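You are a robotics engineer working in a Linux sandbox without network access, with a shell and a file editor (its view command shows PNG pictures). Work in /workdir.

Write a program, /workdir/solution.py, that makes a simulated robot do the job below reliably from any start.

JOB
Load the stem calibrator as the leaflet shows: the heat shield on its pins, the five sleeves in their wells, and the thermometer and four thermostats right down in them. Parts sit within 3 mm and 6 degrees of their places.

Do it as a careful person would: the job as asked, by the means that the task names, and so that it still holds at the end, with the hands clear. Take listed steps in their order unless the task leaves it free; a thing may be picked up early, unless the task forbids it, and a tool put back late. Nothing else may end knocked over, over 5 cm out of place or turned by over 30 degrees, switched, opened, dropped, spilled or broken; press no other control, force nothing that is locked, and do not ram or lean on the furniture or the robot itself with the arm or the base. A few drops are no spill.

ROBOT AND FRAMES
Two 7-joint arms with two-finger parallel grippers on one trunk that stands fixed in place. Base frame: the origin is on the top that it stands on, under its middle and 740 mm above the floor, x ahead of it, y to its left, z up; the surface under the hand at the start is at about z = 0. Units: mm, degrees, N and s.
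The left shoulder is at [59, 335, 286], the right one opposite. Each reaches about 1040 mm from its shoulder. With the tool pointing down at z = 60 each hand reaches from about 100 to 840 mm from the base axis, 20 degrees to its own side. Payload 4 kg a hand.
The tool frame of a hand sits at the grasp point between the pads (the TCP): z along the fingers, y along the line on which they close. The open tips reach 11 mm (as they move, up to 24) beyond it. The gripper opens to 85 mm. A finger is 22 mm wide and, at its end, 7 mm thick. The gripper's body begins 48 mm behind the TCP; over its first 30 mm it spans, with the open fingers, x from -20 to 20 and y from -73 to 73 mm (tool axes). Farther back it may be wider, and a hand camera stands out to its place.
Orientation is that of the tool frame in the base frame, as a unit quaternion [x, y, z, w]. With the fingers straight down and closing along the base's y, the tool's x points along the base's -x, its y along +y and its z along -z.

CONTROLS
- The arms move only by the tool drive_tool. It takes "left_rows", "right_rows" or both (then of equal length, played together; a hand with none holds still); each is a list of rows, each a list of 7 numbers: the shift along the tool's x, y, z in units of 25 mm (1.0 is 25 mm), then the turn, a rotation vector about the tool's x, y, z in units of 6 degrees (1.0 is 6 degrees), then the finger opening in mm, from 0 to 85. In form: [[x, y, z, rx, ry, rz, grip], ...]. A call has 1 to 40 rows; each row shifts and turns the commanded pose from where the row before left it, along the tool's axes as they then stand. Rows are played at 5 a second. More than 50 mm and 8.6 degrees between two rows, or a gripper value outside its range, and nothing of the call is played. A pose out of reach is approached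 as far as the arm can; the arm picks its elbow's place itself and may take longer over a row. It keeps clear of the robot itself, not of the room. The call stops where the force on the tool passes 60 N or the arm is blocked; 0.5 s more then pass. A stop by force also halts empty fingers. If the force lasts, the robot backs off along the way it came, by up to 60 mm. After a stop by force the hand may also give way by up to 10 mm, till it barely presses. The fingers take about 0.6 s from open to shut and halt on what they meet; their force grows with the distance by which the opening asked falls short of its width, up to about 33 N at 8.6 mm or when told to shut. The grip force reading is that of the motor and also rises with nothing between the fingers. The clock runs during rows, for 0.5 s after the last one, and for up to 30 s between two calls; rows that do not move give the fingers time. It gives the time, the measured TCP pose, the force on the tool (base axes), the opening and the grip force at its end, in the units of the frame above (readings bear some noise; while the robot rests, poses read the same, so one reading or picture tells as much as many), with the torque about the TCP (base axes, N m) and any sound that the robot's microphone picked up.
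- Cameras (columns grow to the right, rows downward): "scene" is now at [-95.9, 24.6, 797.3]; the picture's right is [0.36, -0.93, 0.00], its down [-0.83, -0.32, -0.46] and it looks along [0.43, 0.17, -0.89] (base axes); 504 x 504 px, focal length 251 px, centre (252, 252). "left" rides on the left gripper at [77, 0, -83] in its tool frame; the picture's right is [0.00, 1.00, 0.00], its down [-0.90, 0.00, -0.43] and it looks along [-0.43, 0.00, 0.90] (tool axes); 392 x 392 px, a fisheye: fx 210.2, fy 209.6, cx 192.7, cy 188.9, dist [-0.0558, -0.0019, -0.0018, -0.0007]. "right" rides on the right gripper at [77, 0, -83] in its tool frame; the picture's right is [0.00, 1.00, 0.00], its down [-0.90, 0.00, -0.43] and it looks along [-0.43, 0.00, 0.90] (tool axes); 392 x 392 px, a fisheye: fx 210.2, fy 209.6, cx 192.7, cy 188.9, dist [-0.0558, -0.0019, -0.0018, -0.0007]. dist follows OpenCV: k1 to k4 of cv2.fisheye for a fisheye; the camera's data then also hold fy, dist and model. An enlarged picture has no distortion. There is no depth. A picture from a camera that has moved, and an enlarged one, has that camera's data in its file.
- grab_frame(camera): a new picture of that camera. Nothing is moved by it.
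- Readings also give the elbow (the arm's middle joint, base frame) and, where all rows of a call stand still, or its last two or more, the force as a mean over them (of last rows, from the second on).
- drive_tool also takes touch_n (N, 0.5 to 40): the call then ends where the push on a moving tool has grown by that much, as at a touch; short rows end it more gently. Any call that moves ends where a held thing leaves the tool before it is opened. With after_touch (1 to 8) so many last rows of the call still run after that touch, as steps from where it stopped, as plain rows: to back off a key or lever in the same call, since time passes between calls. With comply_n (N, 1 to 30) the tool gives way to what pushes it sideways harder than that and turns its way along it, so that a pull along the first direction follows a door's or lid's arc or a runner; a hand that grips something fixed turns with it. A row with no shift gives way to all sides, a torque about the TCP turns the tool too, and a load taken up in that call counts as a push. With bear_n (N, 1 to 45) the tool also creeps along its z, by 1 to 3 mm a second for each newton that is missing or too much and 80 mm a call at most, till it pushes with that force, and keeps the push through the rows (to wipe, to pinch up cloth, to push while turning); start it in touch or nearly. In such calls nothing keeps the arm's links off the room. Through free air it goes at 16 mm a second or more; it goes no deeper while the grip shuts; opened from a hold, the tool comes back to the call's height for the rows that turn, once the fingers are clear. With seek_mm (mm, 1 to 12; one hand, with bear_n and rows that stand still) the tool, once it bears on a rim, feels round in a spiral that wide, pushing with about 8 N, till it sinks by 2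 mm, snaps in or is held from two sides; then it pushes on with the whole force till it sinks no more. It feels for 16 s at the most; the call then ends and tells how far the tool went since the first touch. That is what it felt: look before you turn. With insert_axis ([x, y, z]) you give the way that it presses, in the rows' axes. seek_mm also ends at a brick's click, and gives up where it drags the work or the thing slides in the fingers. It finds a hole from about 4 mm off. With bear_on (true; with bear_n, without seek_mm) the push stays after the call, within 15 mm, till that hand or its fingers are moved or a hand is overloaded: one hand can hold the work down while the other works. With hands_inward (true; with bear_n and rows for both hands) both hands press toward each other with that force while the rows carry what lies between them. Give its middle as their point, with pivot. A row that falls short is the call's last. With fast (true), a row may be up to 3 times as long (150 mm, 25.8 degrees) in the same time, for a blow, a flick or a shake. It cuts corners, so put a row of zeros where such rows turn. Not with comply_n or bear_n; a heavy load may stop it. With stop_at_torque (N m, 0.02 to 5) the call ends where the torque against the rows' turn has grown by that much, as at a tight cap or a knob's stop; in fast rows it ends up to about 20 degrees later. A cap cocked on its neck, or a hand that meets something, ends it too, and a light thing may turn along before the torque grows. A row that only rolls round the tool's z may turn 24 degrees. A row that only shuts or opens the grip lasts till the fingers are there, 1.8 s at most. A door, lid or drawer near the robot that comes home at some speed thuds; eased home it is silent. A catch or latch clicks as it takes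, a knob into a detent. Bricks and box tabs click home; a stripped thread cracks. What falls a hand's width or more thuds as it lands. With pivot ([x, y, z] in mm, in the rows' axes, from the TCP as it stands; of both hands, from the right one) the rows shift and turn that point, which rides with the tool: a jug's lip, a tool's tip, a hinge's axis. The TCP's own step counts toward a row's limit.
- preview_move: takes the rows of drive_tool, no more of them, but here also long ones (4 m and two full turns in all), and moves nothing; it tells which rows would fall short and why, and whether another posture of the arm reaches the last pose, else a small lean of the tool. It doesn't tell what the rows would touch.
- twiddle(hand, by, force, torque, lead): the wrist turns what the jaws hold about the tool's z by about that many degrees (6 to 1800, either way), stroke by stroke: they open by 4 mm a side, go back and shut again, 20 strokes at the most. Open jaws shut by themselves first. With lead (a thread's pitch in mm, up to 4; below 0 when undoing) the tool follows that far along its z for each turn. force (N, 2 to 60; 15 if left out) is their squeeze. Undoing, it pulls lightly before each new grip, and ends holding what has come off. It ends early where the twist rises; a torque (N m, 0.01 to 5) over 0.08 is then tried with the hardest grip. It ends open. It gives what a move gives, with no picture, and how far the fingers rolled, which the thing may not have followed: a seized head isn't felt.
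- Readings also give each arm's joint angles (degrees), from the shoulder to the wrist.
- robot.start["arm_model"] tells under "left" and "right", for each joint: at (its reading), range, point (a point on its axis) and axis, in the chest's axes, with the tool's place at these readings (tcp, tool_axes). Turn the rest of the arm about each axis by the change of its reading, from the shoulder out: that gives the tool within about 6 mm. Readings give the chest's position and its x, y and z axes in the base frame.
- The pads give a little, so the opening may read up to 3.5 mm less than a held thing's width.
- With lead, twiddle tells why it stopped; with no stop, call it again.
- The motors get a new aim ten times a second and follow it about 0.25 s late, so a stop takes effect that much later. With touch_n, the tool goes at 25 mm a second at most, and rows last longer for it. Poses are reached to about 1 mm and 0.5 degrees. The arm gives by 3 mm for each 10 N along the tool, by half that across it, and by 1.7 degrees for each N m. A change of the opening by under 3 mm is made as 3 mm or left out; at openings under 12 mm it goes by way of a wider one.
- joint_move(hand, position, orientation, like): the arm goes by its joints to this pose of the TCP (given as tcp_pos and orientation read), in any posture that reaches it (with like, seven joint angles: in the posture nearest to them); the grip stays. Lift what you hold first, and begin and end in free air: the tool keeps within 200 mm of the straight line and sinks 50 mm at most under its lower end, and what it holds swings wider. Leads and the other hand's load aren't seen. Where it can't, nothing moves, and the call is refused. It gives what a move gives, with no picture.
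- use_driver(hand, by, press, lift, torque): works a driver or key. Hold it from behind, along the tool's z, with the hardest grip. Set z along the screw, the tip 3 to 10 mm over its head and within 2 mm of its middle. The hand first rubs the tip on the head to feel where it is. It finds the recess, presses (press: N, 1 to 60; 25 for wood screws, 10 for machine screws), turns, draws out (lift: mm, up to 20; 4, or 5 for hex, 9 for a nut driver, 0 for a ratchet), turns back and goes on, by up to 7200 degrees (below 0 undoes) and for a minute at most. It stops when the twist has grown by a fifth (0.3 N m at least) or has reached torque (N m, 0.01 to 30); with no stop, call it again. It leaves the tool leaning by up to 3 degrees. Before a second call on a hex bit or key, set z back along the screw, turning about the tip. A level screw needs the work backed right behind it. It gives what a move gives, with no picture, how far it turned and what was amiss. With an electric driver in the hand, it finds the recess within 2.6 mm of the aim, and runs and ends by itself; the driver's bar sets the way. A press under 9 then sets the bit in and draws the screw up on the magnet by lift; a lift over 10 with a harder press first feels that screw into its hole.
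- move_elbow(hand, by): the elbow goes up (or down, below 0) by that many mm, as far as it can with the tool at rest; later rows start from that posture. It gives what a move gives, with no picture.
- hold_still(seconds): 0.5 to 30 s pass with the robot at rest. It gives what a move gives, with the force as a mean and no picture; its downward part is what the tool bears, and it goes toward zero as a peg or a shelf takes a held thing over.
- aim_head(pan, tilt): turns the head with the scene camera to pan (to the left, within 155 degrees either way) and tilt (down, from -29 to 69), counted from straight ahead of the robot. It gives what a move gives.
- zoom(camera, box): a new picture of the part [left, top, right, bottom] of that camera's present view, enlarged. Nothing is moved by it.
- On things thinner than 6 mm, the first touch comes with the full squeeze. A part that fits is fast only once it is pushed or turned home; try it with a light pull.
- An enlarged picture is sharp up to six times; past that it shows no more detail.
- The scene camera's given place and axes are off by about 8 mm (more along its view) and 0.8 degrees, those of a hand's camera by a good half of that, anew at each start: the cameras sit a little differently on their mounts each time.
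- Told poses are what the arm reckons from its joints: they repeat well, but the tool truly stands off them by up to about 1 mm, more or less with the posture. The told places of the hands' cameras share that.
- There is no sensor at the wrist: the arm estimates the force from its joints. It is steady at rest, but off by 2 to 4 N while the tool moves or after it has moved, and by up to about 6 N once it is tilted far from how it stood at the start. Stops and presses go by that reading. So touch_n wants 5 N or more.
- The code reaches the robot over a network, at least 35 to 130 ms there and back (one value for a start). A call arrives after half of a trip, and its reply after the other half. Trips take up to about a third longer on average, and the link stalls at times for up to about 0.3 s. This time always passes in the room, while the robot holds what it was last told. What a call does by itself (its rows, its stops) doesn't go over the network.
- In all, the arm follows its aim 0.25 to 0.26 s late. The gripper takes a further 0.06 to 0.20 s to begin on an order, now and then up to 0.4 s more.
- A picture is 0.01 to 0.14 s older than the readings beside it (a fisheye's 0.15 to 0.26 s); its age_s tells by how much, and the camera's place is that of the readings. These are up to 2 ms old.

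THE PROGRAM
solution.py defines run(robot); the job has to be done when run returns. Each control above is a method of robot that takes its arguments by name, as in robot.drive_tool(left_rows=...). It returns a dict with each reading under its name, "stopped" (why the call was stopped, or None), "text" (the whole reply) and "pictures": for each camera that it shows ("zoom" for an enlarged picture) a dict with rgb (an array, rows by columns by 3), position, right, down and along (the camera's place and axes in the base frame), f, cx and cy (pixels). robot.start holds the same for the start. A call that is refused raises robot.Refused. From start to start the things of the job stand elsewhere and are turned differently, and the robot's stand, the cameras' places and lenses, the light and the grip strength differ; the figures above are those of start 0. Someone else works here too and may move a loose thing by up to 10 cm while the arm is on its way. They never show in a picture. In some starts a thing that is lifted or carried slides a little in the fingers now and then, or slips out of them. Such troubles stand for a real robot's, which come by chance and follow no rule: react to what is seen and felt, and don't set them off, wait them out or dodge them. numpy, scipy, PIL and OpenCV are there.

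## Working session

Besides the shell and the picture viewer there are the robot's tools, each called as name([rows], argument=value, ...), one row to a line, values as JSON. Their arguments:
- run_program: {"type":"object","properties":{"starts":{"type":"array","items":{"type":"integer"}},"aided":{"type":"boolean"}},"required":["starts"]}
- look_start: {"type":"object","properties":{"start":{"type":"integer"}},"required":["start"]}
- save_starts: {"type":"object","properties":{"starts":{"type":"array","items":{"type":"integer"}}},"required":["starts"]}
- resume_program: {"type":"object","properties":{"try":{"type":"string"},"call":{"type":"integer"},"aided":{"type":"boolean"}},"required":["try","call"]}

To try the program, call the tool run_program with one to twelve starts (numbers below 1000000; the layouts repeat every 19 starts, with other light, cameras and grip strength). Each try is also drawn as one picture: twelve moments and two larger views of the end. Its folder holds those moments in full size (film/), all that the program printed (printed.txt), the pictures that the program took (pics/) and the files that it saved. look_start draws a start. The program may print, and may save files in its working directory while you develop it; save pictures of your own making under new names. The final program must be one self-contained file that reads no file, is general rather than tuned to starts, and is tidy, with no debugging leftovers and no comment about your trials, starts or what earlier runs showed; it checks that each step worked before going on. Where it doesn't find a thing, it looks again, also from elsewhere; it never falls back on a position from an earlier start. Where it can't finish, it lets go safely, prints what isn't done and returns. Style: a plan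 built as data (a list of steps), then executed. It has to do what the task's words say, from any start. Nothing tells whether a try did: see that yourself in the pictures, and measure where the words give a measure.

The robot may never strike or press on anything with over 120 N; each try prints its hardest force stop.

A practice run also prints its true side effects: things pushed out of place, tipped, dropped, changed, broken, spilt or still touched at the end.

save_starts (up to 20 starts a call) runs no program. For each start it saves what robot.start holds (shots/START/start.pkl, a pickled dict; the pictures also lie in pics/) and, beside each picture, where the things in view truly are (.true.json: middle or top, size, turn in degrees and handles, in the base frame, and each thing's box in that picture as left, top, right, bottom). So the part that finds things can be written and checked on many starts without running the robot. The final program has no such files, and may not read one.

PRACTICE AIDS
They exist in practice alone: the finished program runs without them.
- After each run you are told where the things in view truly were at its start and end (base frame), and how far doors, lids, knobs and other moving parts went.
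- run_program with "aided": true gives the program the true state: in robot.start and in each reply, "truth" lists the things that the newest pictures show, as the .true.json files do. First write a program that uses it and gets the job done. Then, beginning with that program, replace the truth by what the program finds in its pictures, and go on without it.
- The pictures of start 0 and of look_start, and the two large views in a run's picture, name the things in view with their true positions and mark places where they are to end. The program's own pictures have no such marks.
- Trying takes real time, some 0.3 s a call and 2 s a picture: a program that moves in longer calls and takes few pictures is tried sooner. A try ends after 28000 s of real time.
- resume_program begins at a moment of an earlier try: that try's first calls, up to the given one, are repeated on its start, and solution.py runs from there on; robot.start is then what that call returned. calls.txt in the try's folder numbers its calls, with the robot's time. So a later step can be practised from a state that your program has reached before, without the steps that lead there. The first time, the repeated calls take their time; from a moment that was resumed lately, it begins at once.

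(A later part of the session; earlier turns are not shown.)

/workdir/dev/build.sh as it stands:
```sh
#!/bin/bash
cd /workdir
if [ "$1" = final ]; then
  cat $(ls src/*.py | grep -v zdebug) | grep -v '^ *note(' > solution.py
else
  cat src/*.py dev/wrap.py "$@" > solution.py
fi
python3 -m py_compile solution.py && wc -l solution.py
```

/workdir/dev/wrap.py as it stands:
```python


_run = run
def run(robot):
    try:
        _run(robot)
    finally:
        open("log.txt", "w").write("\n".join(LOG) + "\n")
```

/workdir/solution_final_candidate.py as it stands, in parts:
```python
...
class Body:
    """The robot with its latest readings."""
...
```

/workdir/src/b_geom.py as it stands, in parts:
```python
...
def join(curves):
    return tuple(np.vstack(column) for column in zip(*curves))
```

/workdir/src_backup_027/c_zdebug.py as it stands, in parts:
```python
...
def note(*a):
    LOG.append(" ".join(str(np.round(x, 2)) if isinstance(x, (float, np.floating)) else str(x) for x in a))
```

run_program(starts=[325,326,320,304], aided=true)

```text
start 325: the program ran to its end; ended at 282 s after 244 calls; force stops 0; side effects: none; picture: runs/037_start325/film.png
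truly, at the start (base frame, mm): heat shield middle [186.0, 218.0, 11.0], turned -147.0 degrees; green well sleeve middle [426.0, 244.0, 41.0], turned -135.0 degrees; white well sleeve middle [506.0, 323.0, 41.0], turned -135.0 degrees; red well sleeve middle [466.0, 284.0, 41.0], turned -135.0 degrees; black well sleeve middle [452.0, 337.0, 41.0], turned -135.0 degrees; purple well sleeve middle [412.0, 298.0, 41.0], turned -135.0 degrees; reference thermometer middle [30.0, -152.0, 53.0], turned -135.0 degrees; orange stem thermostat middle [70.0, -112.0, 57.0], turned -135.0 degrees; yellow stem thermostat middle [16.0, -98.0, 57.0], turned -135.0 degrees; blue stem thermostat middle [56.0, -59.0, 57.0], turned -135.0 degrees; green stem thermostat middle [110.0, -73.0, 57.0], turned -135.0 degrees; calibrator leaflet middle [519.0, 5.0, 133.0], turned -127.0 degrees
truly, at the end (base frame, mm): heat shield middle [262.0, 93.0, 76.0], turned -135.0 degrees; green well sleeve middle [302.0, 132.0, 57.0], turned -135.0 degrees; white well sleeve middle [341.0, 171.0, 57.0], turned -135.0 degrees; red well sleeve middle [222.0, 53.0, 57.0], turned -135.0 degrees; black well sleeve middle [262.0, 93.0, 57.0], turned -135.0 degrees; purple well sleeve middle [182.0, 13.0, 57.0], turned -135.0 degrees; reference thermometer middle [30.0, -152.0, 53.0], turned -135.0 degrees; orange stem thermostat middle [70.0, -112.0, 57.0], turned -135.0 degrees; yellow stem thermostat middle [16.0, -98.0, 57.0], turned -135.0 degrees; blue stem thermostat middle [56.0, -59.0, 57.0], turned -135.0 degrees; green stem thermostat middle [110.0, -73.0, 57.0], turned -135.0 degrees
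The calibrator is loaded.

start 326: the program ran to its end; ended at 305 s after 264 calls; force stops 0; side effects: none; picture: runs/037_start326/film.png
truly, at the start (base frame, mm): heat shield middle [140.0, 165.0, 11.0], turned -117.0 degrees; green well sleeve middle [426.0, 244.0, 41.0], turned -135.0 degrees; white well sleeve middle [506.0, 323.0, 41.0], turned -135.0 degrees; red well sleeve middle [466.0, 284.0, 41.0], turned -135.0 degrees; black well sleeve middle [452.0, 337.0, 41.0], turned -135.0 degrees; purple well sleeve middle [412.0, 298.0, 41.0], turned -135.0 degrees; reference thermometer middle [30.0, -152.0, 53.0], turned -135.0 degrees; orange stem thermostat middle [70.0, -112.0, 57.0], turned -135.0 degrees; yellow stem thermostat middle [16.0, -98.0, 57.0], turned -135.0 degrees; blue stem thermostat middle [56.0, -59.0, 57.0], turned -135.0 degrees; green stem thermostat middle [110.0, -73.0, 57.0], turned -135.0 degrees; calibrator leaflet middle [487.0, -25.0, 133.0], turned -154.0 degrees
truly, at the end (base frame, mm): heat shield middle [262.0, 93.0, 76.0], turned -135.0 degrees; green well sleeve middle [301.0, 132.0, 57.0], turned -135.0 degrees; white well sleeve middle [341.0, 171.0, 57.0], turned -135.0 degrees; red well sleeve middle [222.0, 53.0, 57.0], turned -141.0 degrees; black well sleeve middle [262.0, 93.0, 57.0], turned -135.0 degrees; purple well sleeve middle [183.0, 13.0, 57.0], turned -126.0 degrees; reference thermometer middle [30.0, -152.0, 53.0], turned -135.0 degrees; orange stem thermostat middle [70.0, -112.0, 57.0], turned -135.0 degrees; yellow stem thermostat middle [16.0, -98.0, 57.0], turned -135.0 degrees; blue stem thermostat middle [56.0, -59.0, 57.0], turned -135.0 degrees; green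 stem thermostat middle [110.0, -73.0, 57.0], turned -135.0 degrees
will look again: the left arm was stopped: stopped in row 5 (left hand): the held thing left the tool; the commanded pose is now the measured one
The calibrator is loaded.

start 320: the program ran to its end; ended at 307 s after 241 calls; force stops 0; side effects: none; picture: runs/037_start320/film.png
truly, at the start (base frame, mm): heat shield middle [203.0, 211.0, 12.0], turned -149.0 degrees; green well sleeve middle [426.0, 244.0, 41.0], turned -135.0 degrees; white well sleeve middle [506.0, 323.0, 41.0], turned -135.0 degrees; red well sleeve middle [466.0, 284.0, 41.0], turned -135.0 degrees; black well sleeve middle [452.0, 337.0, 41.0], turned -135.0 degrees; purple well sleeve middle [412.0, 298.0, 41.0], turned -135.0 degrees; reference thermometer middle [30.0, -152.0, 53.0], turned -135.0 degrees; orange stem thermostat middle [70.0, -112.0, 57.0], turned -135.0 degrees; yellow stem thermostat middle [16.0, -98.0, 57.0], turned -135.0 degrees; blue stem thermostat middle [56.0, -59.0, 57.0], turned -135.0 degrees; green stem thermostat middle [110.0, -73.0, 57.0], turned -135.0 degrees; calibrator leaflet middle [466.0, -93.0, 133.0], turned -126.0 degrees
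truly, at the end (base frame, mm): heat shield middle [262.0, 92.0, 76.0], turned -135.0 degrees; green well sleeve middle [301.0, 132.0, 57.0], turned -134.0 degrees; white well sleeve middle [341.0, 172.0, 57.0], turned -135.0 degrees; red well sleeve middle [222.0, 53.0, 57.0], turned -135.0 degrees; black well sleeve middle [262.0, 92.0, 57.0], turned -135.0 degrees; purple well sleeve middle [183.0, 13.0, 57.0], turned -135.0 degrees; reference thermometer middle [30.0, -152.0, 53.0], turned -135.0 degrees; orange stem thermostat middle [70.0, -112.0, 57.0], turned -135.0 degrees; yellow stem thermostat middle [16.0, -98.0, 57.0], turned -135.0 degrees; blue stem thermostat middle [56.0, -59.0, 57.0], turned -135.0 degrees; green stem thermostat middle [110.0, -73.0, 57.0], turned -135.0 degrees; calibrator leaflet middle [466.0, -93.0, 133.0], turned -126.0 degrees
The calibrator is loaded.

start 304: the program ran to its end; ended at 280 s after 244 calls; force stops 0; side effects: none; picture: runs/037_start304/film.png
truly, at the start (base frame, mm): heat shield middle [179.0, 147.0, 14.0], turned -131.0 degrees; green well sleeve middle [462.0, 279.0, 41.0], turned -135.0 degrees; white well sleeve middle [541.0, 359.0, 41.0], turned -135.0 degrees; red well sleeve middle [501.0, 319.0, 41.0], turned -135.0 degrees; black well sleeve middle [487.0, 373.0, 41.0], turned -135.0 degrees; purple well sleeve middle [448.0, 333.0, 41.0], turned -135.0 degrees; reference thermometer middle [66.0, -117.0, 53.0], turned -135.0 degrees; orange stem thermostat middle [105.0, -77.0, 57.0], turned -135.0 degrees; yellow stem thermostat middle [52.0, -63.0, 57.0], turned -135.0 degrees; blue stem thermostat middle [91.0, -23.0, 57.0], turned -135.0 degrees; green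 stem thermostat middle [145.0, -37.0, 57.0], turned -135.0 degrees; calibrator leaflet middle [504.0, -33.0, 133.0], turned -131.0 degrees
truly, at the end (base frame, mm): heat shield middle [297.0, 128.0, 76.0], turned -135.0 degrees; green well sleeve middle [337.0, 167.0, 57.0], turned -135.0 degrees; white well sleeve middle [376.0, 207.0, 57.0], turned -135.0 degrees; red well sleeve middle [257.0, 88.0, 57.0], turned -135.0 degrees; black well sleeve middle [297.0, 128.0, 57.0], turned -135.0 degrees; purple well sleeve middle [218.0, 49.0, 57.0], turned -135.0 degrees; reference thermometer middle [66.0, -117.0, 53.0], turned -135.0 degrees; orange stem thermostat middle [105.0, -77.0, 57.0], turned -135.0 degrees; yellow stem thermostat middle [52.0, -63.0, 57.0], turned -135.0 degrees; blue stem thermostat middle [91.0, -23.0, 57.0], turned -135.0 degrees; green stem thermostat middle [145.0, -37.0, 57.0], turned -135.0 degrees
The calibrator is loaded.
```

```bash
cd /workdir && cp solution_final_candidate.py solution.py && md5sum solution.py && grep -h -E "SPIN|TROUBLE" runs/037_start326/log.txt | cut -c1-170; echo; grep -h -E "SPIN|TROUBLE" runs/037_start325/log.txt | cut -c1-170 | sed -n 1,30p
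```

```text
8c90005d379c0b24785f0c2f646a7174  solution.py
SPIN grip 40 step 40.0  white t None yaw 0.0 tilt 0 rel [-4.3   4.61 90.89] tcp [506.  329.2 131.9] w 39.9
SPIN grip 40 step 15.0  white t None yaw 0.0 tilt 0 rel [ 0.64  0.61 70.5 ] tcp [505.3 322.9 111.5] w 39.9
SPIN grip 40 step 15.0  white t None yaw 0.0 tilt 0 rel [ 0.57  0.54 70.7 ] tcp [505.4 322.9 111.7] w 39.9
SPIN grip 40 step 15.0  white t None yaw 0.0 tilt 0 rel [ 0.85  1.96 71.69] tcp [504.2 323.7 112.7] w 39.9
SPIN grip 40 step 5.0 feel white t None yaw 0.0 tilt 0 rel [ 0.05  0.98 48.6 ] tcp [505.4 323.6  89.6] w 39.5
SPIN grip 10 step 40.0  white t None yaw 0.0 tilt 0 rel [ 0.05 -0.44 48.8 ] tcp [505.4 323.6  89.8] w 25.8
SPIN grip 10 step 12.0  white t None yaw 0.0 tilt 0 rel [ 0.34  0.27 49.3 ] tcp [505.7 322.9 213.3] w 25.8
SPIN grip 10 step 25.0  white t None yaw 0.0 tilt 0 rel [ 0.38 -0.36 49.7 ] tcp [341.3 172.5 212.7] w 25.8
SPIN grip 10 step 15.0  white t None yaw 0.0 tilt 1 rel [ 0.52  0.1  48.81] tcp [341.1 172.3 167.8] w 25.8
SPIN grip 10 step 15.0  white t None yaw 0.0 tilt 1 rel [-0.35  0.38 49.7 ] tcp [340.5 171.1 168.7] w 25.8
SPIN grip 10 step 2.5 feel white t None yaw 0.0 tilt 0 rel [-0.62 -0.19 49.  ] tcp [341.1 170.9 106. ] w 25.8
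SPIN grip 40 step 40.0  white t None yaw 0.0 tilt 0 rel [-0.69 -0.26 48.9 ] tcp [341.2 170.9 105.9] w 40.3
SPIN grip 40 step 40.0  white t None yaw 0.0 tilt 0 rel [-0.92  1.44 90.4 ] tcp [340.7 172.5 147.4] w 40.3
SPIN grip 40 step 40.0  green t None yaw 0.0 tilt 0 rel [-5.02  3.7  91.29] tcp [427.  250.  132.3] w 40.3
SPIN grip 40 step 15.0  green t None yaw 0.0 tilt 0 rel [ 1.36  0.27 70.9 ] tcp [424.9 243.1 111.9] w 40.3
SPIN grip 40 step 15.0  green t None yaw 0.0 tilt 0 rel [ 0.65 -0.15 71.1 ] tcp [425.7 243.3 112.1] w 40.3
SPIN grip 40 step 5.0 feel green t None yaw 0.0 tilt 0 rel [ 1.66  0.23 48.9 ] tcp [424.7 242.9  89.9] w 40.3
SPIN grip 10 step 40.0  green t None yaw 0.0 tilt 0 rel [ 1.7  0.  49.1] tcp [424.8 242.8  90.1] w 25.8
SPIN grip 10 step 12.0  green t None yaw 0.0 tilt 0 rel [ 1.87  0.45 49.3 ] tcp [424.4 242.9 213.3] w 25.8
SPIN grip 10 step 25.0  green t None yaw 0.0 tilt 0 rel [ 2.22 -0.19 49.7 ] tcp [299.6 130.2 213.7] w 25.8
SPIN grip 10 step 15.0  green t None yaw 0.0 tilt 1 rel [ 1.55  0.23 49.44] tcp [299.2 129.3 168.4] w 25.8
SPIN grip 10 step 15.0  green t None yaw 0.0 tilt 1 rel [ 2.48  0.02 49.15] tcp [299.7 130.5 168.1] w 25.8
SPIN grip 10 step 2.5 feel green t None yaw 0.0 tilt 0 rel [ 1.14  0.09 48.83] tcp [299.6 130.5 105.8] w 25.8
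SPIN grip 40 step 40.0  green t None yaw 0.0 tilt 0 rel [ 1.14  0.09 48.83] tcp [299.6 130.5 105.8] w 40.3
SPIN grip 40 step 40.0  green t None yaw 0.0 tilt 0 rel [ 0.   -0.14 91.3 ] tcp [301.1 131.9 148.3] w 40.3
SPIN grip 40 step 40.0  black t None yaw 0.0 tilt 0 rel [-3.27  5.36 91.  ] tcp [450.5 343.1 132. ] w 40.3
SPIN grip 40 step 15.0  black t None yaw 0.0 tilt 0 rel [ 0.84  1.28 71.3 ] tcp [450.5 337.3 112.3] w 40.3
SPIN grip 40 step 5.0 feel black t None yaw 0.0 tilt 0 rel [ 1.06  1.35 49.1 ] tcp [450.3 337.2  90.1] w 40.3
SPIN grip 10 step 40.0  black t None yaw 0.0 tilt 0 rel [ 1.1 -0.3 49.3] tcp [450.4 337.1  90.3] w 25.8
SPIN grip 10 step 12.0  black t None yaw 0.0 tilt 0 rel [ 1.13  0.14 49.6 ] tcp [450.1 337.3 213.6] w 25.8
SPIN grip 10 step 25.0  black t None yaw 0.0 tilt 0 rel [ 1.27  0.   49.6 ] tcp [260.1  93.1 213.6] w 25.8
SPIN grip 10 step 15.0  black t None yaw 0.0 tilt 1 rel [ 1.54 -0.08 50.13] tcp [260.7  92.2 169.1] w 25.8
SPIN grip 10 step 15.0  black t None yaw 0.0 tilt 1 rel [ 1.18 -0.29 50.32] tcp [261.1  91.3 168.3] w 25.8
SPIN grip 10 step 2.5 feel black t None yaw 0.0 tilt 0 rel [ 1.23  0.18 49.32] tcp [260.7  91.7 106.3] w 25.8
SPIN grip 40 step 40.0  black t None yaw 0.0 tilt 0 rel [ 1.27  0.34 49.22] tcp [260.6  91.7 106.2] w 40.3
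SPIN grip 40 step 40.0  black t None yaw 0.0 tilt 0 rel [-0.17  0.69 90.4 ] tcp [261.6  93.2 147.4] w 40.3
SPIN grip 40 step 40.0  red w t None yaw 0.0 tilt 0 rel [-4.35  3.29 91.38] tcp [466.7 289.  132.4] w 40.3
SPIN grip 40 step 15.0  red w t None yaw 0.0 tilt 0 rel [ 0.39  0.85 71.3 ] tcp [465.1 284.  112.3] w 40.3
SPIN grip 40 step 5.0 feel red w t None yaw 0.0 tilt 0 rel [ 0.72  0.16 48.7 ] tcp [465.4 283.3  89.7] w 40.3
SPIN grip 10 step 40.0  red w t None yaw 0.0 tilt 0 rel [ 0.75  0.08 48.9 ] tcp [465.4 283.3  89.9] w 25.8
SPIN grip 10 step 12.0  red w t None yaw 0.0 tilt 0 rel [ 0.54  0.71 49.5 ] tcp [465.1 283.9 213.5] w 25.8
SPIN grip 10 step 25.0  red w t None yaw -5.0 tilt 0 rel [ 0.61 -0.06 50.  ] tcp [222.6  53.3 213. ] w 25.8
SPIN grip 10 step 15.0  red w t None yaw -5.0 tilt 1 rel [-0.14  0.31 50.31] tcp [222.2  52.6 169.3] w 25.8
SPIN grip 10 step 15.0  red w t None yaw -5.0 tilt 1 rel [ 0.62 -0.12 50.12] tcp [222.1  52.7 169.1] w 25.8
SPIN grip 10 step 15.0  red w t None yaw -5.0 tilt 1 rel [ 0.26  0.23 50.41] tcp [221.1  52.2 168.4] w 25.8
SPIN grip 10 step 2.5 feel red w t None yaw -6.0 tilt 0 rel [-0.2   0.38 49.71] tcp [221.2  52.7 106.7] w 25.5
SPIN grip 40 step 40.0  red w t None yaw -6.0 tilt 0 rel [-0.15  0.51 49.7 ] tcp [221.2  52.7 106.7] w 40.3
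SPIN grip 40 step 40.0  red w t None yaw -6.0 tilt 0 rel [-0.3   0.22 90.7 ] tcp [222.1  52.8 147.7] w 40.3
SPIN grip 40 step 40.0  purpl t None yaw 0.0 tilt 0 rel [-3.76  3.42 91.27] tcp [412.3 302.5 132.3] w 40.3
SPIN grip 40 step 15.0  purpl t None yaw 0.0 tilt 0 rel [ 0.48 -0.72 71.21] tcp [412.2 296.7 112.2] w 40.3
SPIN grip 40 step 15.0  purpl t None yaw 0.0 tilt 0 rel [-0.3   0.06 71.2 ] tcp [412.2 297.8 112.2] w 40.3
SPIN grip 40 step 15.0  purpl t None yaw 0.0 tilt 0 rel [ 0.41  0.48 71.2 ] tcp [411.4 297.6 112.2] w 40.3
SPIN grip 40 step 5.0 feel purpl t None yaw 0.0 tilt 0 rel [ 0.45 -0.72 49.11] tcp [412.3 296.9  90.1] w 40.3
SPIN grip 10 step 40.0  purpl t None yaw 0.0 tilt 0 rel [ 0.15  0.17 49.6 ] tcp [412.8 296.7  90.6] w 25.8
SPIN grip 10 step 12.0  purpl t None yaw 6.0 tilt 0 rel [ -0.06  -1.54 100.41] tcp [413.1 296.5 141.4] w 10.3
TROUBLE the left arm was stopped: stopped in row 5 (left hand): the held thing left the tool; the commanded pose is now the measured one [413.1 296.5 141.4]
SPIN grip 10 step 40.0  purpl t None yaw 6.0 tilt 0 rel [ -0.21  -1.29 100.21] tcp [413.1 296.6 141.2] w 10.3
SPIN grip 40 step 40.0  purpl t None yaw 6.0 tilt 0 rel [ 1.55  1.53 91.09] tcp [410.3 297.8 132.1] w 40.3
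SPIN grip 40 step 15.0  purpl t None yaw 6.0 tilt 0 rel [ 1.58  1.92 70.99] tcp [409.9 298.1 112. ] w 40.3
SPIN grip 40 step 15.0  purpl t None yaw 6.0 tilt 0 rel [ 2.07  1.   71.19] tcp [410.2 297.1 112.2] w 40.3
SPIN grip 40 step 15.0  purpl t None yaw 6.0 tilt 0 rel [ 0.61  0.2  71.3 ] tcp [411.  298.  112.3] w 40.3
SPIN grip 40 step 5.0 feel purpl t None yaw 6.0 tilt 0 rel [ 0.85 -0.41 48.9 ] tcp [411.4 297.3  89.9] w 40.3
SPIN grip 10 step 40.0  purpl t None yaw 6.0 tilt 0 rel [ 0.74 -0.39 48.9 ] tcp [411.5 297.3  89.9] w 25.8
SPIN grip 10 step 12.0  purpl t None yaw 6.0 tilt 0 rel [ 0.53  0.38 49.5 ] tcp [411.1 298.  213.5] w 25.8
SPIN grip 10 step 25.0  purpl t None yaw 6.0 tilt 0 rel [ 0.39  0.38 49.7 ] tcp [184.2  12.1 212.7] w 25.8
SPIN grip 10 step 15.0  purpl t None yaw 6.0 tilt 1 rel [ 0.27  0.2  49.71] tcp [183.1  12.5 168.7] w 25.8
SPIN grip 10 step 15.0  purpl t None yaw 6.0 tilt 1 rel [-0.07 -0.15 48.8 ] tcp [181.6  13.5 167.8] w 25.8
SPIN grip 10 step 15.0  purpl t None yaw 6.0 tilt 1 rel [ 0.28  0.34 49.31] tcp [183.   12.6 168.3] w 25.8
SPIN grip 10 step 2.5 feel purpl t None yaw 9.0 tilt 0 rel [-0.42 -0.22 48.7 ] tcp [182.9  12.7 105.7] w 25.5
SPIN grip 40 step 40.0  purpl t None yaw 9.0 tilt 0 rel [-0.42 -0.22 48.7 ] tcp [182.9  12.7 105.7] w 39.9
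SPIN grip 40 step 40.0  purpl t None yaw 9.0 tilt 0 rel [ 0.83  1.11 90.39] tcp [182.1  13.  147.4] w 39.9

SPIN grip 40 step 40.0  white t None yaw 0.0 tilt 0 rel [-3.22 -4.88 91.31] tcp [511.9 321.9 132.3] w 40.0
SPIN grip 40 step 15.0  white t None yaw 0.0 tilt 0 rel [ 0.27 -0.23 71.6 ] tcp [506.1 322.7 112.6] w 40.0
SPIN grip 40 step 15.0  white t None yaw 0.0 tilt 0 rel [ 0.41 -0.09 70.5 ] tcp [505.9 322.7 111.5] w 40.0
SPIN grip 40 step 5.0 feel white t None yaw 0.0 tilt 0 rel [ 0.94 -0.67 49.5 ] tcp [505.9 321.9  90.5] w 40.0
SPIN grip 10 step 40.0  white t None yaw 0.0 tilt 0 rel [ 1.01 -0.46 49.6 ] tcp [505.7 322.   90.6] w 26.0
SPIN grip 10 step 12.0  white t None yaw 0.0 tilt 0 rel [ 0.66  0.04 49.8 ] tcp [505.6 322.6 213.8] w 26.0
SPIN grip 10 step 25.0  white t None yaw 0.0 tilt 0 rel [ 1.22  0.32 50.  ] tcp [341.  170.4 214. ] w 26.0
SPIN grip 10 step 15.0  white t None yaw 0.0 tilt 1 rel [ 0.18  0.14 49.21] tcp [340.1 171.8 170.2] w 26.0
SPIN grip 10 step 15.0  white t None yaw 0.0 tilt 1 rel [ 0.73  0.41 50.22] tcp [340.5 170.6 169.2] w 26.0
SPIN grip 10 step 15.0  white t None yaw 0.0 tilt 1 rel [ 0.73  0.41 50.22] tcp [340.5 170.6 169.2] w 26.0
SPIN grip 10 step 2.5 feel white t None yaw 0.0 tilt 0 rel [-0.18  0.21 49.6 ] tcp [340.3 171.1 106.6] w 26.0
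SPIN grip 40 step 40.0  white t None yaw 0.0 tilt 0 rel [-0.18  0.21 49.6 ] tcp [340.3 171.1 106.6] w 40.0
SPIN grip 40 step 40.0  white t None yaw 0.0 tilt 0 rel [-0.95 -1.04 90.8 ] tcp [342.1 171.2 147.8] w 40.0
SPIN grip 40 step 40.0  green t None yaw 0.0 tilt 0 rel [-3.58 -3.9  90.82] tcp [431.6 243.5 131.8] w 40.0
SPIN grip 40 step 15.0  green t None yaw 0.0 tilt 0 rel [-0.33 -1.17 70.81] tcp [427.3 243.2 111.8] w 40.0
SPIN grip 40 step 5.0 feel green t None yaw 0.0 tilt 0 rel [-0.48 -1.41 48.31] tcp [427.5 243.2  89.3] w 40.0
SPIN grip 10 step 40.0  green t None yaw 0.0 tilt 0 rel [-0.41  0.36 48.5 ] tcp [427.2 243.4  89.5] w 26.0
SPIN grip 10 step 12.0  green t None yaw 0.0 tilt 0 rel [ 0.16 -0.06 48.9 ] tcp [427.1 243.7 212.9] w 26.0
SPIN grip 10 step 25.0  green t None yaw 0.0 tilt 0 rel [-0.11 -0.24 48.3 ] tcp [302.5 131.8 212.3] w 26.0
SPIN grip 10 step 15.0  green t None yaw 0.0 tilt 1 rel [-0.42  0.34 48.4 ] tcp [301.5 132.1 167.4] w 26.0
SPIN grip 10 step 2.5 feel green t None yaw 0.0 tilt 1 rel [-0.35 -0.01 48.5 ] tcp [301.7 131.8 105.5] w 26.0
SPIN grip 40 step 40.0  green t None yaw 0.0 tilt 0 rel [-1.13  0.34 48.69] tcp [302.  132.6 105.7] w 40.0
SPIN grip 40 step 40.0  green t None yaw 0.0 tilt 0 rel [-0.51  0.76 90.4 ] tcp [302.3 132.7 147.4] w 40.0
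SPIN grip 40 step 40.0  black t None yaw 0.0 tilt 0 rel [-5.77 -2.94 90.81] tcp [458.4 338.9 131.8] w 40.0
SPIN grip 40 step 15.0  black t None yaw 0.0 tilt 0 rel [-0.63 -0.24 71.1 ] tcp [452.8 337.2 112.1] w 40.0
SPIN grip 40 step 15.0  black t None yaw 0.0 tilt 0 rel [-0.63 -0.24 71.2 ] tcp [452.8 337.2 112.2] w 40.0
SPIN grip 40 step 15.0  black t None yaw 0.0 tilt 0 rel [ 0.5  -0.52 71.3 ] tcp [452.2 336.2 112.3] w 40.0
SPIN grip 40 step 5.0 feel black t None yaw 0.0 tilt 0 rel [-0.32  0.4  49.2 ] tcp [452.2 337.4  90.2] w 40.0
SPIN grip 10 step 40.0  black t None yaw 0.0 tilt 0 rel [-0.39  0.33 49.3 ] tcp [452.3 337.4  90.3] w 26.0
SPIN grip 10 step 12.0  black t None yaw 0.0 tilt 0 rel [ 0.12  0.48 49.5 ] tcp [452.7 337.2 213.5] w 26.0
```

```bash
cd /workdir && cat > dev/x10.py <<'E'


import traceback
_call = Body.call
YAW = {}
COUNT = [0]
def call(self, control, **arguments):
    reply = _call(self, control, **arguments)
    COUNT[0] += 1
    t = reply.get("truth") or []
    t = t["things"] if isinstance(t, dict) else t
    stack = [f.name for f in traceback.extract_stack()[:-1]][-6:]
    for x in t:
        if "sleeve" in x["name"] or "therm" in x["name"]:
            old = YAW.get(x["name"], -135.0)
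            if abs(x["yaw"] - old) >= 2:
                note("SPIN", COUNT[0], x["name"], old + 135, "->", x["yaw"] + 135, "tilt", x["tilt"], x["centre"], control, "/".join(stack), "F", self.readings["left_wrist_force"])
                YAW[x["name"]] = x["yaw"]
    return reply
Body.call = call
E
dev/build.sh dev/x10.py
```

```text
1210 solution.py
```

run_program(starts=[325,326,320,304,322,327,309,313], aided=true)

```text
start 325: the program ran to its end; ended at 447 s after 323 calls; force stops 0; side effects: none; picture: runs/038_start325/film.png
truly, at the start (base frame, mm): heat shield middle [186.0, 218.0, 11.0], turned -147.0 degrees; green well sleeve middle [426.0, 244.0, 41.0], turned -135.0 degrees; white well sleeve middle [506.0, 323.0, 41.0], turned -135.0 degrees; red well sleeve middle [466.0, 284.0, 41.0], turned -135.0 degrees; black well sleeve middle [452.0, 337.0, 41.0], turned -135.0 degrees; purple well sleeve middle [412.0, 298.0, 41.0], turned -135.0 degrees; reference thermometer middle [30.0, -152.0, 53.0], turned -135.0 degrees; orange stem thermostat middle [70.0, -112.0, 57.0], turned -135.0 degrees; yellow stem thermostat middle [16.0, -98.0, 57.0], turned -135.0 degrees; blue stem thermostat middle [56.0, -59.0, 57.0], turned -135.0 degrees; green stem thermostat middle [110.0, -73.0, 57.0], turned -135.0 degrees; calibrator leaflet middle [519.0, 5.0, 133.0], turned -127.0 degrees
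truly, at the end (base frame, mm): heat shield middle [261.0, 92.0, 76.0], turned -135.0 degrees; green well sleeve middle [301.0, 131.0, 57.0], turned -135.0 degrees; white well sleeve middle [341.0, 172.0, 57.0], turned -134.0 degrees; red well sleeve middle [223.0, 52.0, 57.0], turned -134.0 degrees; black well sleeve middle [262.0, 91.0, 57.0], turned -135.0 degrees; purple well sleeve middle [183.0, 13.0, 57.0], turned -134.0 degrees; reference thermometer middle [262.0, 91.0, 70.0], turned -132.0 degrees; orange stem thermostat middle [341.0, 172.0, 74.0], turned -136.0 degrees; yellow stem thermostat middle [223.0, 52.0, 74.0], turned -136.0 degrees; blue stem thermostat middle [302.0, 131.0, 74.0], turned -135.0 degrees; green stem thermostat middle [183.0, 12.0, 74.0], turned -135.0 degrees
The calibrator is loaded.

start 326: the program ran to its end; ended at 449 s after 322 calls; force stops 0; side effects: none; picture: runs/038_start326/film.png
truly, at the start (base frame, mm): heat shield middle [140.0, 165.0, 11.0], turned -117.0 degrees; green well sleeve middle [426.0, 244.0, 41.0], turned -135.0 degrees; white well sleeve middle [506.0, 323.0, 41.0], turned -135.0 degrees; red well sleeve middle [466.0, 284.0, 41.0], turned -135.0 degrees; black well sleeve middle [452.0, 337.0, 41.0], turned -135.0 degrees; purple well sleeve middle [412.0, 298.0, 41.0], turned -135.0 degrees; reference thermometer middle [30.0, -152.0, 53.0], turned -135.0 degrees; orange stem thermostat middle [70.0, -112.0, 57.0], turned -135.0 degrees; yellow stem thermostat middle [16.0, -98.0, 57.0], turned -135.0 degrees; blue stem thermostat middle [56.0, -59.0, 57.0], turned -135.0 degrees; green stem thermostat middle [110.0, -73.0, 57.0], turned -135.0 degrees;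 calibrator leaflet middle [487.0, -25.0, 133.0], turned -154.0 degrees
truly, at the end (base frame, mm): heat shield middle [262.0, 92.0, 76.0], turned -135.0 degrees; green well sleeve middle [301.0, 132.0, 57.0], turned -134.0 degrees; white well sleeve middle [341.0, 172.0, 57.0], turned -134.0 degrees; red well sleeve middle [223.0, 52.0, 57.0], turned -134.0 degrees; black well sleeve middle [261.0, 92.0, 57.0], turned -143.0 degrees; purple well sleeve middle [182.0, 12.0, 57.0], turned -122.0 degrees; reference thermometer middle [261.0, 92.0, 70.0], turned -133.0 degrees; orange stem thermostat middle [341.0, 172.0, 74.0], turned -135.0 degrees; yellow stem thermostat middle [223.0, 52.0, 74.0], turned -135.0 degrees; blue stem thermostat middle [301.0, 132.0, 74.0], turned -136.0 degrees; green stem thermostat middle [182.0, 12.0, 74.0], turned -135.0 degrees
The calibrator is loaded.

start 320: the program ran to its end; ended at 456 s after 308 calls; force stops 0; side effects: none; picture: runs/038_start320/film.png
truly, at the start (base frame, mm): heat shield middle [203.0, 211.0, 12.0], turned -149.0 degrees; green well sleeve middle [426.0, 244.0, 41.0], turned -135.0 degrees; white well sleeve middle [506.0, 323.0, 41.0], turned -135.0 degrees; red well sleeve middle [466.0, 284.0, 41.0], turned -135.0 degrees; black well sleeve middle [452.0, 337.0, 41.0], turned -135.0 degrees; purple well sleeve middle [412.0, 298.0, 41.0], turned -135.0 degrees; reference thermometer middle [30.0, -152.0, 53.0], turned -135.0 degrees; orange stem thermostat middle [70.0, -112.0, 57.0], turned -135.0 degrees; yellow stem thermostat middle [16.0, -98.0, 57.0], turned -135.0 degrees; blue stem thermostat middle [56.0, -59.0, 57.0], turned -135.0 degrees; green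 stem thermostat middle [110.0, -73.0, 57.0], turned -135.0 degrees; calibrator leaflet middle [466.0, -93.0, 133.0], turned -126.0 degrees
truly, at the end (base frame, mm): heat shield middle [262.0, 92.0, 76.0], turned -135.0 degrees; green well sleeve middle [301.0, 132.0, 57.0], turned -136.0 degrees; white well sleeve middle [341.0, 171.0, 57.0], turned -132.0 degrees; red well sleeve middle [222.0, 53.0, 57.0], turned -138.0 degrees; black well sleeve middle [261.0, 92.0, 57.0], turned -135.0 degrees; purple well sleeve middle [183.0, 13.0, 57.0], turned -135.0 degrees; reference thermometer middle [262.0, 92.0, 70.0], turned -135.0 degrees; orange stem thermostat middle [342.0, 171.0, 74.0], turned -135.0 degrees; yellow stem thermostat middle [222.0, 53.0, 74.0], turned -135.0 degrees; blue stem thermostat middle [301.0, 132.0, 74.0], turned -136.0 degrees; green stem thermostat middle [183.0, 13.0, 74.0], turned -136.0 degrees; calibrator leaflet middle [466.0, -93.0, 133.0], turned -126.0 degrees
The calibrator is loaded.

start 304: the program ran to its end; ended at 430 s after 308 calls; force stops 0; side effects: none; picture: runs/038_start304/film.png
truly, at the start (base frame, mm): heat shield middle [179.0, 147.0, 14.0], turned -131.0 degrees; green well sleeve middle [462.0, 279.0, 41.0], turned -135.0 degrees; white well sleeve middle [541.0, 359.0, 41.0], turned -135.0 degrees; red well sleeve middle [501.0, 319.0, 41.0], turned -135.0 degrees; black well sleeve middle [487.0, 373.0, 41.0], turned -135.0 degrees; purple well sleeve middle [448.0, 333.0, 41.0], turned -135.0 degrees; reference thermometer middle [66.0, -117.0, 53.0], turned -135.0 degrees; orange stem thermostat middle [105.0, -77.0, 57.0], turned -135.0 degrees; yellow stem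 thermostat middle [52.0, -63.0, 57.0], turned -135.0 degrees; blue stem thermostat middle [91.0, -23.0, 57.0], turned -135.0 degrees; green stem thermostat middle [145.0, -37.0, 57.0], turned -135.0 degrees; calibrator leaflet middle [504.0, -33.0, 133.0], turned -131.0 degrees
truly, at the end (base frame, mm): heat shield middle [297.0, 128.0, 76.0], turned -135.0 degrees; green well sleeve middle [337.0, 168.0, 57.0], turned -135.0 degrees; white well sleeve middle [376.0, 207.0, 57.0], turned -135.0 degrees; red well sleeve middle [257.0, 88.0, 57.0], turned -136.0 degrees; black well sleeve middle [297.0, 127.0, 57.0], turned -135.0 degrees; purple well sleeve middle [218.0, 49.0, 57.0], turned -136.0 degrees; reference thermometer middle [297.0, 127.0, 70.0], turned -137.0 degrees; orange stem thermostat middle [376.0, 207.0, 74.0], turned -136.0 degrees; yellow stem thermostat middle [257.0, 89.0, 74.0], turned -136.0 degrees; blue stem thermostat middle [337.0, 168.0, 74.0], turned -135.0 degrees; green stem thermostat middle [218.0, 49.0, 74.0], turned -136.0 degrees
The calibrator is loaded.

start 322: the program ran to its end; ended at 540 s after 358 calls; force stops 0; side effects: none; picture: runs/038_start322/film.png
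truly, at the start (base frame, mm): heat shield middle [159.0, 197.0, 10.0], turned -154.0 degrees; green well sleeve middle [426.0, 244.0, 41.0], turned -135.0 degrees; white well sleeve middle [506.0, 323.0, 41.0], turned -135.0 degrees; red well sleeve middle [466.0, 284.0, 41.0], turned -135.0 degrees; black well sleeve middle [452.0, 337.0, 41.0], turned -135.0 degrees; purple well sleeve middle [412.0, 298.0, 41.0], turned -135.0 degrees; reference thermometer middle [30.0, -152.0, 53.0], turned -135.0 degrees; orange stem thermostat middle [70.0, -112.0, 57.0], turned -135.0 degrees; yellow stem thermostat middle [16.0, -98.0, 57.0], turned -135.0 degrees; blue stem thermostat middle [56.0, -59.0, 57.0], turned -135.0 degrees; green stem thermostat middle [110.0, -73.0, 57.0], turned -135.0 degrees; calibrator leaflet middle [511.0, -30.0, 133.0], turned -119.0 degrees
truly, at the end (base frame, mm): heat shield middle [262.0, 92.0, 76.0], turned -135.0 degrees; green well sleeve middle [301.0, 131.0, 57.0], turned -122.0 degrees; white well sleeve middle [341.0, 171.0, 57.0], turned -133.0 degrees; red well sleeve middle [222.0, 53.0, 57.0], turned -136.0 degrees; black well sleeve middle [262.0, 92.0, 57.0], turned -147.0 degrees; purple well sleeve middle [183.0, 13.0, 57.0], turned -133.0 degrees; reference thermometer middle [262.0, 92.0, 70.0], turned -133.0 degrees; orange stem thermostat middle [342.0, 171.0, 74.0], turned -134.0 degrees; yellow stem thermostat middle [222.0, 53.0, 74.0], turned -134.0 degrees; blue stem thermostat middle [302.0, 131.0, 74.0], turned -134.0 degrees; green stem thermostat middle [183.0, 13.0, 74.0], turned -135.0 degrees
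will look again: the left arm was stopped: stopped in row 6 (left hand): the held thing left the tool; the commanded pose is now the measured one
will look again: the left arm was stopped: stopped in row 5 (left hand): the held thing left the tool; the commanded pose is now the measured one
will look again: the left arm was stopped: stopped in row 4 (left hand): the held thing left the tool; the commanded pose is now the measured one
The calibrator is loaded.

start 327: the program ran to its end; ended at 477 s after 320 calls; force stops 0; side effects: none; picture: runs/038_start327/film.png
truly, at the start (base frame, mm): heat shield middle [137.0, 167.0, 10.0], turned -137.0 degrees; green well sleeve middle [426.0, 244.0, 41.0], turned -135.0 degrees; white well sleeve middle [506.0, 323.0, 41.0], turned -135.0 degrees; red well sleeve middle [466.0, 284.0, 41.0], turned -135.0 degrees; black well sleeve middle [452.0, 337.0, 41.0], turned -135.0 degrees; purple well sleeve middle [412.0, 298.0, 41.0], turned -135.0 degrees; reference thermometer middle [30.0, -152.0, 53.0], turned -135.0 degrees; orange stem thermostat middle [70.0, -112.0, 57.0], turned -135.0 degrees; yellow stem thermostat middle [16.0, -98.0, 57.0], turned -135.0 degrees; blue stem thermostat middle [56.0, -59.0, 57.0], turned -135.0 degrees; green stem thermostat middle [110.0, -73.0, 57.0], turned -135.0 degrees; calibrator leaflet middle [438.0, -132.0, 133.0], turned -150.0 degrees
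truly, at the end (base frame, mm): heat shield middle [262.0, 93.0, 76.0], turned -135.0 degrees; green well sleeve middle [301.0, 131.0, 57.0], turned -134.0 degrees; white well sleeve middle [342.0, 171.0, 57.0], turned -124.0 degrees; red well sleeve middle [222.0, 53.0, 57.0], turned -131.0 degrees; black well sleeve middle [262.0, 92.0, 57.0], turned -135.0 degrees; purple well sleeve middle [182.0, 13.0, 57.0], turned -135.0 degrees; reference thermometer middle [262.0, 92.0, 70.0], turned -136.0 degrees; orange stem thermostat middle [342.0, 171.0, 74.0], turned -134.0 degrees; yellow stem thermostat middle [222.0, 53.0, 74.0], turned -135.0 degrees; blue stem thermostat middle [301.0, 131.0, 74.0], turned -136.0 degrees; green stem thermostat middle [182.0, 13.0, 74.0], turned -135.0 degrees; calibrator leaflet middle [438.0, -132.0, 133.0], turned -150.0 degrees
will look again: the left arm was stopped: stopped in row 6 (left hand): the held thing left the tool; the commanded pose is now the measured one
The calibrator is loaded.

start 309: the program ran to its end; ended at 459 s after 316 calls; force stops 0; side effects: none; picture: runs/038_start309/film.png
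truly, at the start (base frame, mm): heat shield middle [193.0, 160.0, 14.0], turned -138.0 degrees; green well sleeve middle [426.0, 244.0, 41.0], turned -135.0 degrees; white well sleeve middle [506.0, 323.0, 41.0], turned -135.0 degrees; red well sleeve middle [466.0, 284.0, 41.0], turned -135.0 degrees; black well sleeve middle [452.0, 337.0, 41.0], turned -135.0 degrees; purple well sleeve middle [412.0, 298.0, 41.0], turned -135.0 degrees; reference thermometer middle [30.0, -152.0, 53.0], turned -135.0 degrees; orange stem thermostat middle [70.0, -112.0, 57.0], turned -135.0 degrees; yellow stem thermostat middle [16.0, -98.0, 57.0], turned -135.0 degrees; blue stem thermostat middle [56.0, -59.0, 57.0], turned -135.0 degrees; green stem thermostat middle [110.0, -73.0, 57.0], turned -135.0 degrees; calibrator leaflet middle [469.0, -78.0, 133.0], turned -148.0 degrees
truly, at the end (base frame, mm): heat shield middle [262.0, 92.0, 76.0], turned -135.0 degrees; green well sleeve middle [301.0, 132.0, 57.0], turned -148.0 degrees; white well sleeve middle [341.0, 172.0, 57.0], turned -134.0 degrees; red well sleeve middle [223.0, 52.0, 57.0], turned -136.0 degrees; black well sleeve middle [262.0, 92.0, 57.0], turned -136.0 degrees; purple well sleeve middle [183.0, 13.0, 57.0], turned -134.0 degrees; reference thermometer middle [261.0, 92.0, 70.0], turned -136.0 degrees; orange stem thermostat middle [341.0, 172.0, 74.0], turned -135.0 degrees; yellow stem thermostat middle [223.0, 52.0, 74.0], turned -136.0 degrees; blue stem thermostat middle [301.0, 132.0, 74.0], turned -135.0 degrees; green stem thermostat middle [183.0, 13.0, 74.0], turned -136.0 degrees; calibrator leaflet middle [469.0, -78.0, 133.0], turned -148.0 degrees
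will look again: the left arm was stopped: stopped in row 7 (left hand): the held thing left the tool; the commanded pose is now the measured one
The calibrator is loaded.

start 313: the program ran to its end; ended at 519 s after 348 calls; force stops 0; side effects: none; picture: runs/038_start313/film.png
truly, at the start (base frame, mm): heat shield middle [210.0, 201.0, 14.0], turned -137.0 degrees; green well sleeve middle [426.0, 244.0, 41.0], turned -135.0 degrees; white well sleeve middle [506.0, 323.0, 41.0], turned -135.0 degrees; red well sleeve middle [466.0, 284.0, 41.0], turned -135.0 degrees; black well sleeve middle [452.0, 337.0, 41.0], turned -135.0 degrees; purple well sleeve middle [412.0, 298.0, 41.0], turned -135.0 degrees; reference thermometer middle [30.0, -152.0, 53.0], turned -135.0 degrees; orange stem thermostat middle [70.0, -112.0, 57.0], turned -135.0 degrees; yellow stem thermostat middle [16.0, -98.0, 57.0], turned -135.0 degrees; blue stem thermostat middle [56.0, -59.0, 57.0], turned -135.0 degrees; green stem thermostat middle [110.0, -73.0, 57.0], turned -135.0 degrees; calibrator leaflet middle [496.0, 22.0, 133.0], turned -147.0 degrees
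truly, at the end (base frame, mm): heat shield middle [262.0, 93.0, 76.0], turned -135.0 degrees; green well sleeve middle [301.0, 132.0, 57.0], turned -137.0 degrees; white well sleeve middle [341.0, 172.0, 57.0], turned -137.0 degrees; red well sleeve middle [223.0, 52.0, 57.0], turned -135.0 degrees; black well sleeve middle [261.0, 92.0, 57.0], turned -146.0 degrees; purple well sleeve middle [182.0, 12.0, 57.0], turned -129.0 degrees; reference thermometer middle [261.0, 92.0, 70.0], turned -136.0 degrees; orange stem thermostat middle [341.0, 172.0, 74.0], turned -136.0 degrees; yellow stem thermostat middle [223.0, 53.0, 74.0], turned -135.0 degrees; blue stem thermostat middle [301.0, 132.0, 74.0], turned -135.0 degrees; green stem thermostat middle [182.0, 13.0, 74.0], turned -135.0 degrees
will look again: the right arm was stopped: stopped in row 7 (right hand): the held thing left the tool; the commanded pose is now the measured one
will look again: the left arm was stopped: stopped in row 6 (left hand): the held thing left the tool; the commanded pose is now the measured one
The calibrator is loaded.
```

```bash
cd /workdir && cp solution_final_candidate.py solution.py && for s in 325 326 320 304 322 327 309 313; do echo "== $s"; grep -h -E "SPIN|TROUBLE|SOUGHT|SEATED" runs/038_start$s/log.txt | grep -v "SEATED TWIST.* -\?[0-2]\.5" | cut -c1-210; done
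```

```text
== 325
SEATED TWIST reference thermometer -3.5
SPIN 298 reference thermometer 0.0 -> -2.0 tilt 1 [262.0, 91.0, 70.0] drive_tool <lambda>/turn_part/grasp_part/grasp/fingers/drive F [-1.7, 0.2, 2.3]
SPIN 299 reference thermometer -2.0 -> 2.0 tilt 2 [262.0, 91.0, 70.0] drive_tool face_dial/attempt/<lambda>/turn_part/move/drive F [-3.9, 0.6, 1.3]
== 326
SPIN 127 black well sleeve 0.0 -> -6.0 tilt 1 [262.0, 92.0, 118.0] drive_tool <lambda>/move_part/put_part/settle/move/drive F [0.4, -3.4, -2.9]
SPIN 128 black well sleeve -6.0 -> -8.0 tilt 0 [262.0, 92.0, 57.0] drive_tool <lambda>/move_part/put_part/lower_part/feel/drive F [-1.2, -1.6, -1.1]
SPIN 211 purple well sleeve 0.0 -> 13.0 tilt 0 [182.0, 13.0, 57.0] drive_tool <lambda>/move_part/put_part/lower_part/feel/drive F [-0.4, -2.8, -0.2]
SPIN 228 reference thermometer 0.0 -> -3.0 tilt 0 [262.0, 92.0, 140.0] drive_tool <lambda>/move_part/put_part/settle/move/drive F [-0.9, -0.7, -0.6]
SPIN 243 yellow stem thermostat 0.0 -> -4.0 tilt 0 [221.0, 54.0, 175.0] drive_tool <lambda>/move_part/put_part/travel/move/drive F [-1.4, -1.8, -2.6]
SPIN 246 yellow stem thermostat -4.0 -> 0.0 tilt 0 [221.0, 53.0, 143.0] drive_tool <lambda>/move_part/put_part/settle/move/drive F [0.0, -1.7, -0.2]
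SEATED TWIST reference thermometer -4.5
SPIN 298 reference thermometer -3.0 -> 2.0 tilt 0 [261.0, 92.0, 70.0] drive_tool face_dial/attempt/<lambda>/turn_part/move/drive F [-0.4, -1.3, 0.6]
== 320
SPIN 185 white well sleeve 0.0 -> 3.0 tilt 0 [341.0, 171.0, 57.0] drive_tool <lambda>/move_part/put_part/lower_part/feel/drive F [-1.0, 0.6, 2.0]
SPIN 247 red well sleeve 0.0 -> -3.0 tilt 0 [222.0, 53.0, 57.0] drive_tool <lambda>/move_part/put_part/lower_part/feel/drive F [-0.6, -2.3, 1.0]
== 304
SPIN 226 reference thermometer 0.0 -> -2.0 tilt 0 [297.0, 128.0, 139.0] drive_tool <lambda>/move_part/put_part/settle/move/drive F [-0.4, 0.4, -0.4]
== 322
SPIN 105 green well sleeve 0.0 -> 13.0 tilt 0 [427.0, 243.0, 41.0] drive_tool load/attempt/<lambda>/move_part/move/drive F [1.3, 1.3, -1.8]
TROUBLE the left arm was stopped: stopped in row 6 (left hand): the held thing left the tool; the commanded pose is now the measured one [426.9 243.2 151.5]
SPIN 137 black well sleeve 0.0 -> -14.0 tilt 0 [452.0, 337.0, 41.0] drive_tool load/attempt/<lambda>/move_part/move/drive F [0.8, 0.3, -1.7]
TROUBLE the left arm was stopped: stopped in row 5 (left hand): the held thing left the tool; the commanded pose is now the measured one [453.1 336.2 137.1]
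SPIN 148 black well sleeve -14.0 -> -12.0 tilt 0 [452.0, 336.0, 41.0] drive_tool <lambda>/move_part/grasp_part/grasp/fingers/drive F [-1.0, 3.4, 0.2]
SPIN 210 orange stem thermostat 0.0 -> 5.0 tilt 0 [343.0, 172.0, 176.0] drive_tool <lambda>/move_part/put_part/travel/move/drive F [1.0, 0.2, -2.9]
SPIN 213 orange stem thermostat 5.0 -> 1.0 tilt 1 [341.0, 172.0, 144.0] drive_tool <lambda>/move_part/put_part/settle/move/drive F [1.3, 0.7, -1.0]
SPIN 216 white well sleeve 0.0 -> 2.0 tilt 0 [341.0, 171.0, 57.0] drive_tool <lambda>/move_part/put_part/lower_part/feel/drive F [0.2, 0.7, 1.7]
TROUBLE the left arm was stopped: stopped in row 4 (left hand): the held thing left the tool; the commanded pose is now the measured one [109.6 -74.4 153.1]
SPIN 306 purple well sleeve 0.0 -> 2.0 tilt 0 [183.0, 13.0, 57.0] drive_tool <lambda>/move_part/put_part/lower_part/feel/drive F [0.1, 1.1, -0.6]
SEATED TWIST reference thermometer -3.5
SPIN 334 reference thermometer 0.0 -> 2.0 tilt 0 [262.0, 92.0, 70.0] drive_tool face_dial/attempt/<lambda>/turn_part/move/drive F [1.3, 1.0, -0.2]
== 327
SPIN 82 white well sleeve 0.0 -> 7.0 tilt 0 [506.0, 323.0, 41.0] drive_tool load/attempt/<lambda>/move_part/move/drive F [-1.4, -1.0, -2.0]
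TROUBLE the left arm was stopped: stopped in row 6 (left hand): the held thing left the tool; the commanded pose is now the measured one [504.3 322.8 145.9]
SPIN 94 white well sleeve 7.0 -> 9.0 tilt 0 [507.0, 323.0, 163.0] drive_tool load/attempt/<lambda>/move_part/move/drive F [-1.4, -0.5, -0.8]
SPIN 195 orange stem thermostat 0.0 -> 8.0 tilt 1 [342.0, 172.0, 176.0] drive_tool <lambda>/move_part/put_part/travel/move/drive F [-1.4, -1.5, 0.5]
SPIN 198 orange stem thermostat 8.0 -> 0.0 tilt 0 [342.0, 172.0, 143.0] drive_tool <lambda>/move_part/put_part/settle/move/drive F [0.2, -1.2, 1.3]
SPIN 200 white well sleeve 9.0 -> 11.0 tilt 1 [341.0, 171.0, 57.0] drive_tool <lambda>/move_part/put_part/lower_part/feel/drive F [-1.1, -0.5, 1.8]
SPIN 259 red well sleeve 0.0 -> 4.0 tilt 0 [222.0, 53.0, 57.0] drive_tool <lambda>/move_part/put_part/lower_part/feel/drive F [-0.2, -1.3, 3.4]
== 309
SPIN 104 green well sleeve 0.0 -> -15.0 tilt 0 [426.0, 245.0, 41.0] drive_tool load/attempt/<lambda>/move_part/move/drive F [0.5, -0.1, -2.9]
TROUBLE the left arm was stopped: stopped in row 7 (left hand): the held thing left the tool; the commanded pose is now the measured one [428.1 243.6 163.2]
SPIN 121 green well sleeve -15.0 -> -13.0 tilt 0 [301.0, 132.0, 57.0] drive_tool attempt/<lambda>/move_part/put_part/fingers/drive F [0.3, 0.1, 0.9]
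SPIN 190 orange stem thermostat 0.0 -> -6.0 tilt 0 [70.0, -114.0, 176.0] drive_tool load/attempt/<lambda>/move_part/move/drive F [0.1, -0.6, -1.8]
SPIN 194 orange stem thermostat -6.0 -> 1.0 tilt 1 [341.0, 172.0, 144.0] drive_tool <lambda>/move_part/put_part/settle/move/drive F [1.0, 0.0, -1.9]
== 313
TROUBLE the right arm was stopped: stopped in row 7 (right hand): the held thing left the tool; the commanded pose is now the measured one [208.2 201.3 141.6]
SPIN 148 black well sleeve 0.0 -> -7.0 tilt 0 [261.0, 92.0, 164.0] drive_tool <lambda>/move_part/put_part/travel/move/drive F [-1.7, -0.2, -0.4]
SOUGHT -0.19 time: 279.5
SPIN 189 purple well sleeve 0.0 -> 5.0 tilt 0 [183.0, 14.0, 164.0] drive_tool <lambda>/move_part/put_part/travel/move/drive F [-1.0, 0.5, -0.8]
SPIN 215 white well sleeve 0.0 -> -2.0 tilt 0 [341.0, 172.0, 57.0] drive_tool <lambda>/move_part/put_part/lower_part/feel/drive F [0.7, 0.0, 0.5]
SPIN 235 green well sleeve 0.0 -> -2.0 tilt 1 [301.0, 132.0, 57.0] drive_tool <lambda>/move_part/put_part/lower_part/feel/drive F [-0.5, -0.2, -0.3]
SPIN 256 black well sleeve -7.0 -> -11.0 tilt 0 [261.0, 92.0, 57.0] drive_tool <lambda>/move_part/put_part/lower_part/feel/drive F [-0.2, -0.7, 0.4]
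TROUBLE the left arm was stopped: stopped in row 6 (left hand): the held thing left the tool; the commanded pose is now the measured one [108.8 -73.4 173.3]
SPIN 302 green stem thermostat 0.0 -> 7.0 tilt 0 [183.0, 13.0, 175.0] drive_tool <lambda>/move_part/put_part/travel/move/drive F [0.0, 0.2, -0.7]
SPIN 305 green stem thermostat 7.0 -> 0.0 tilt 0 [182.0, 13.0, 142.0] drive_tool <lambda>/move_part/put_part/settle/move/drive F [-1.9, 1.1, -1.1]
```

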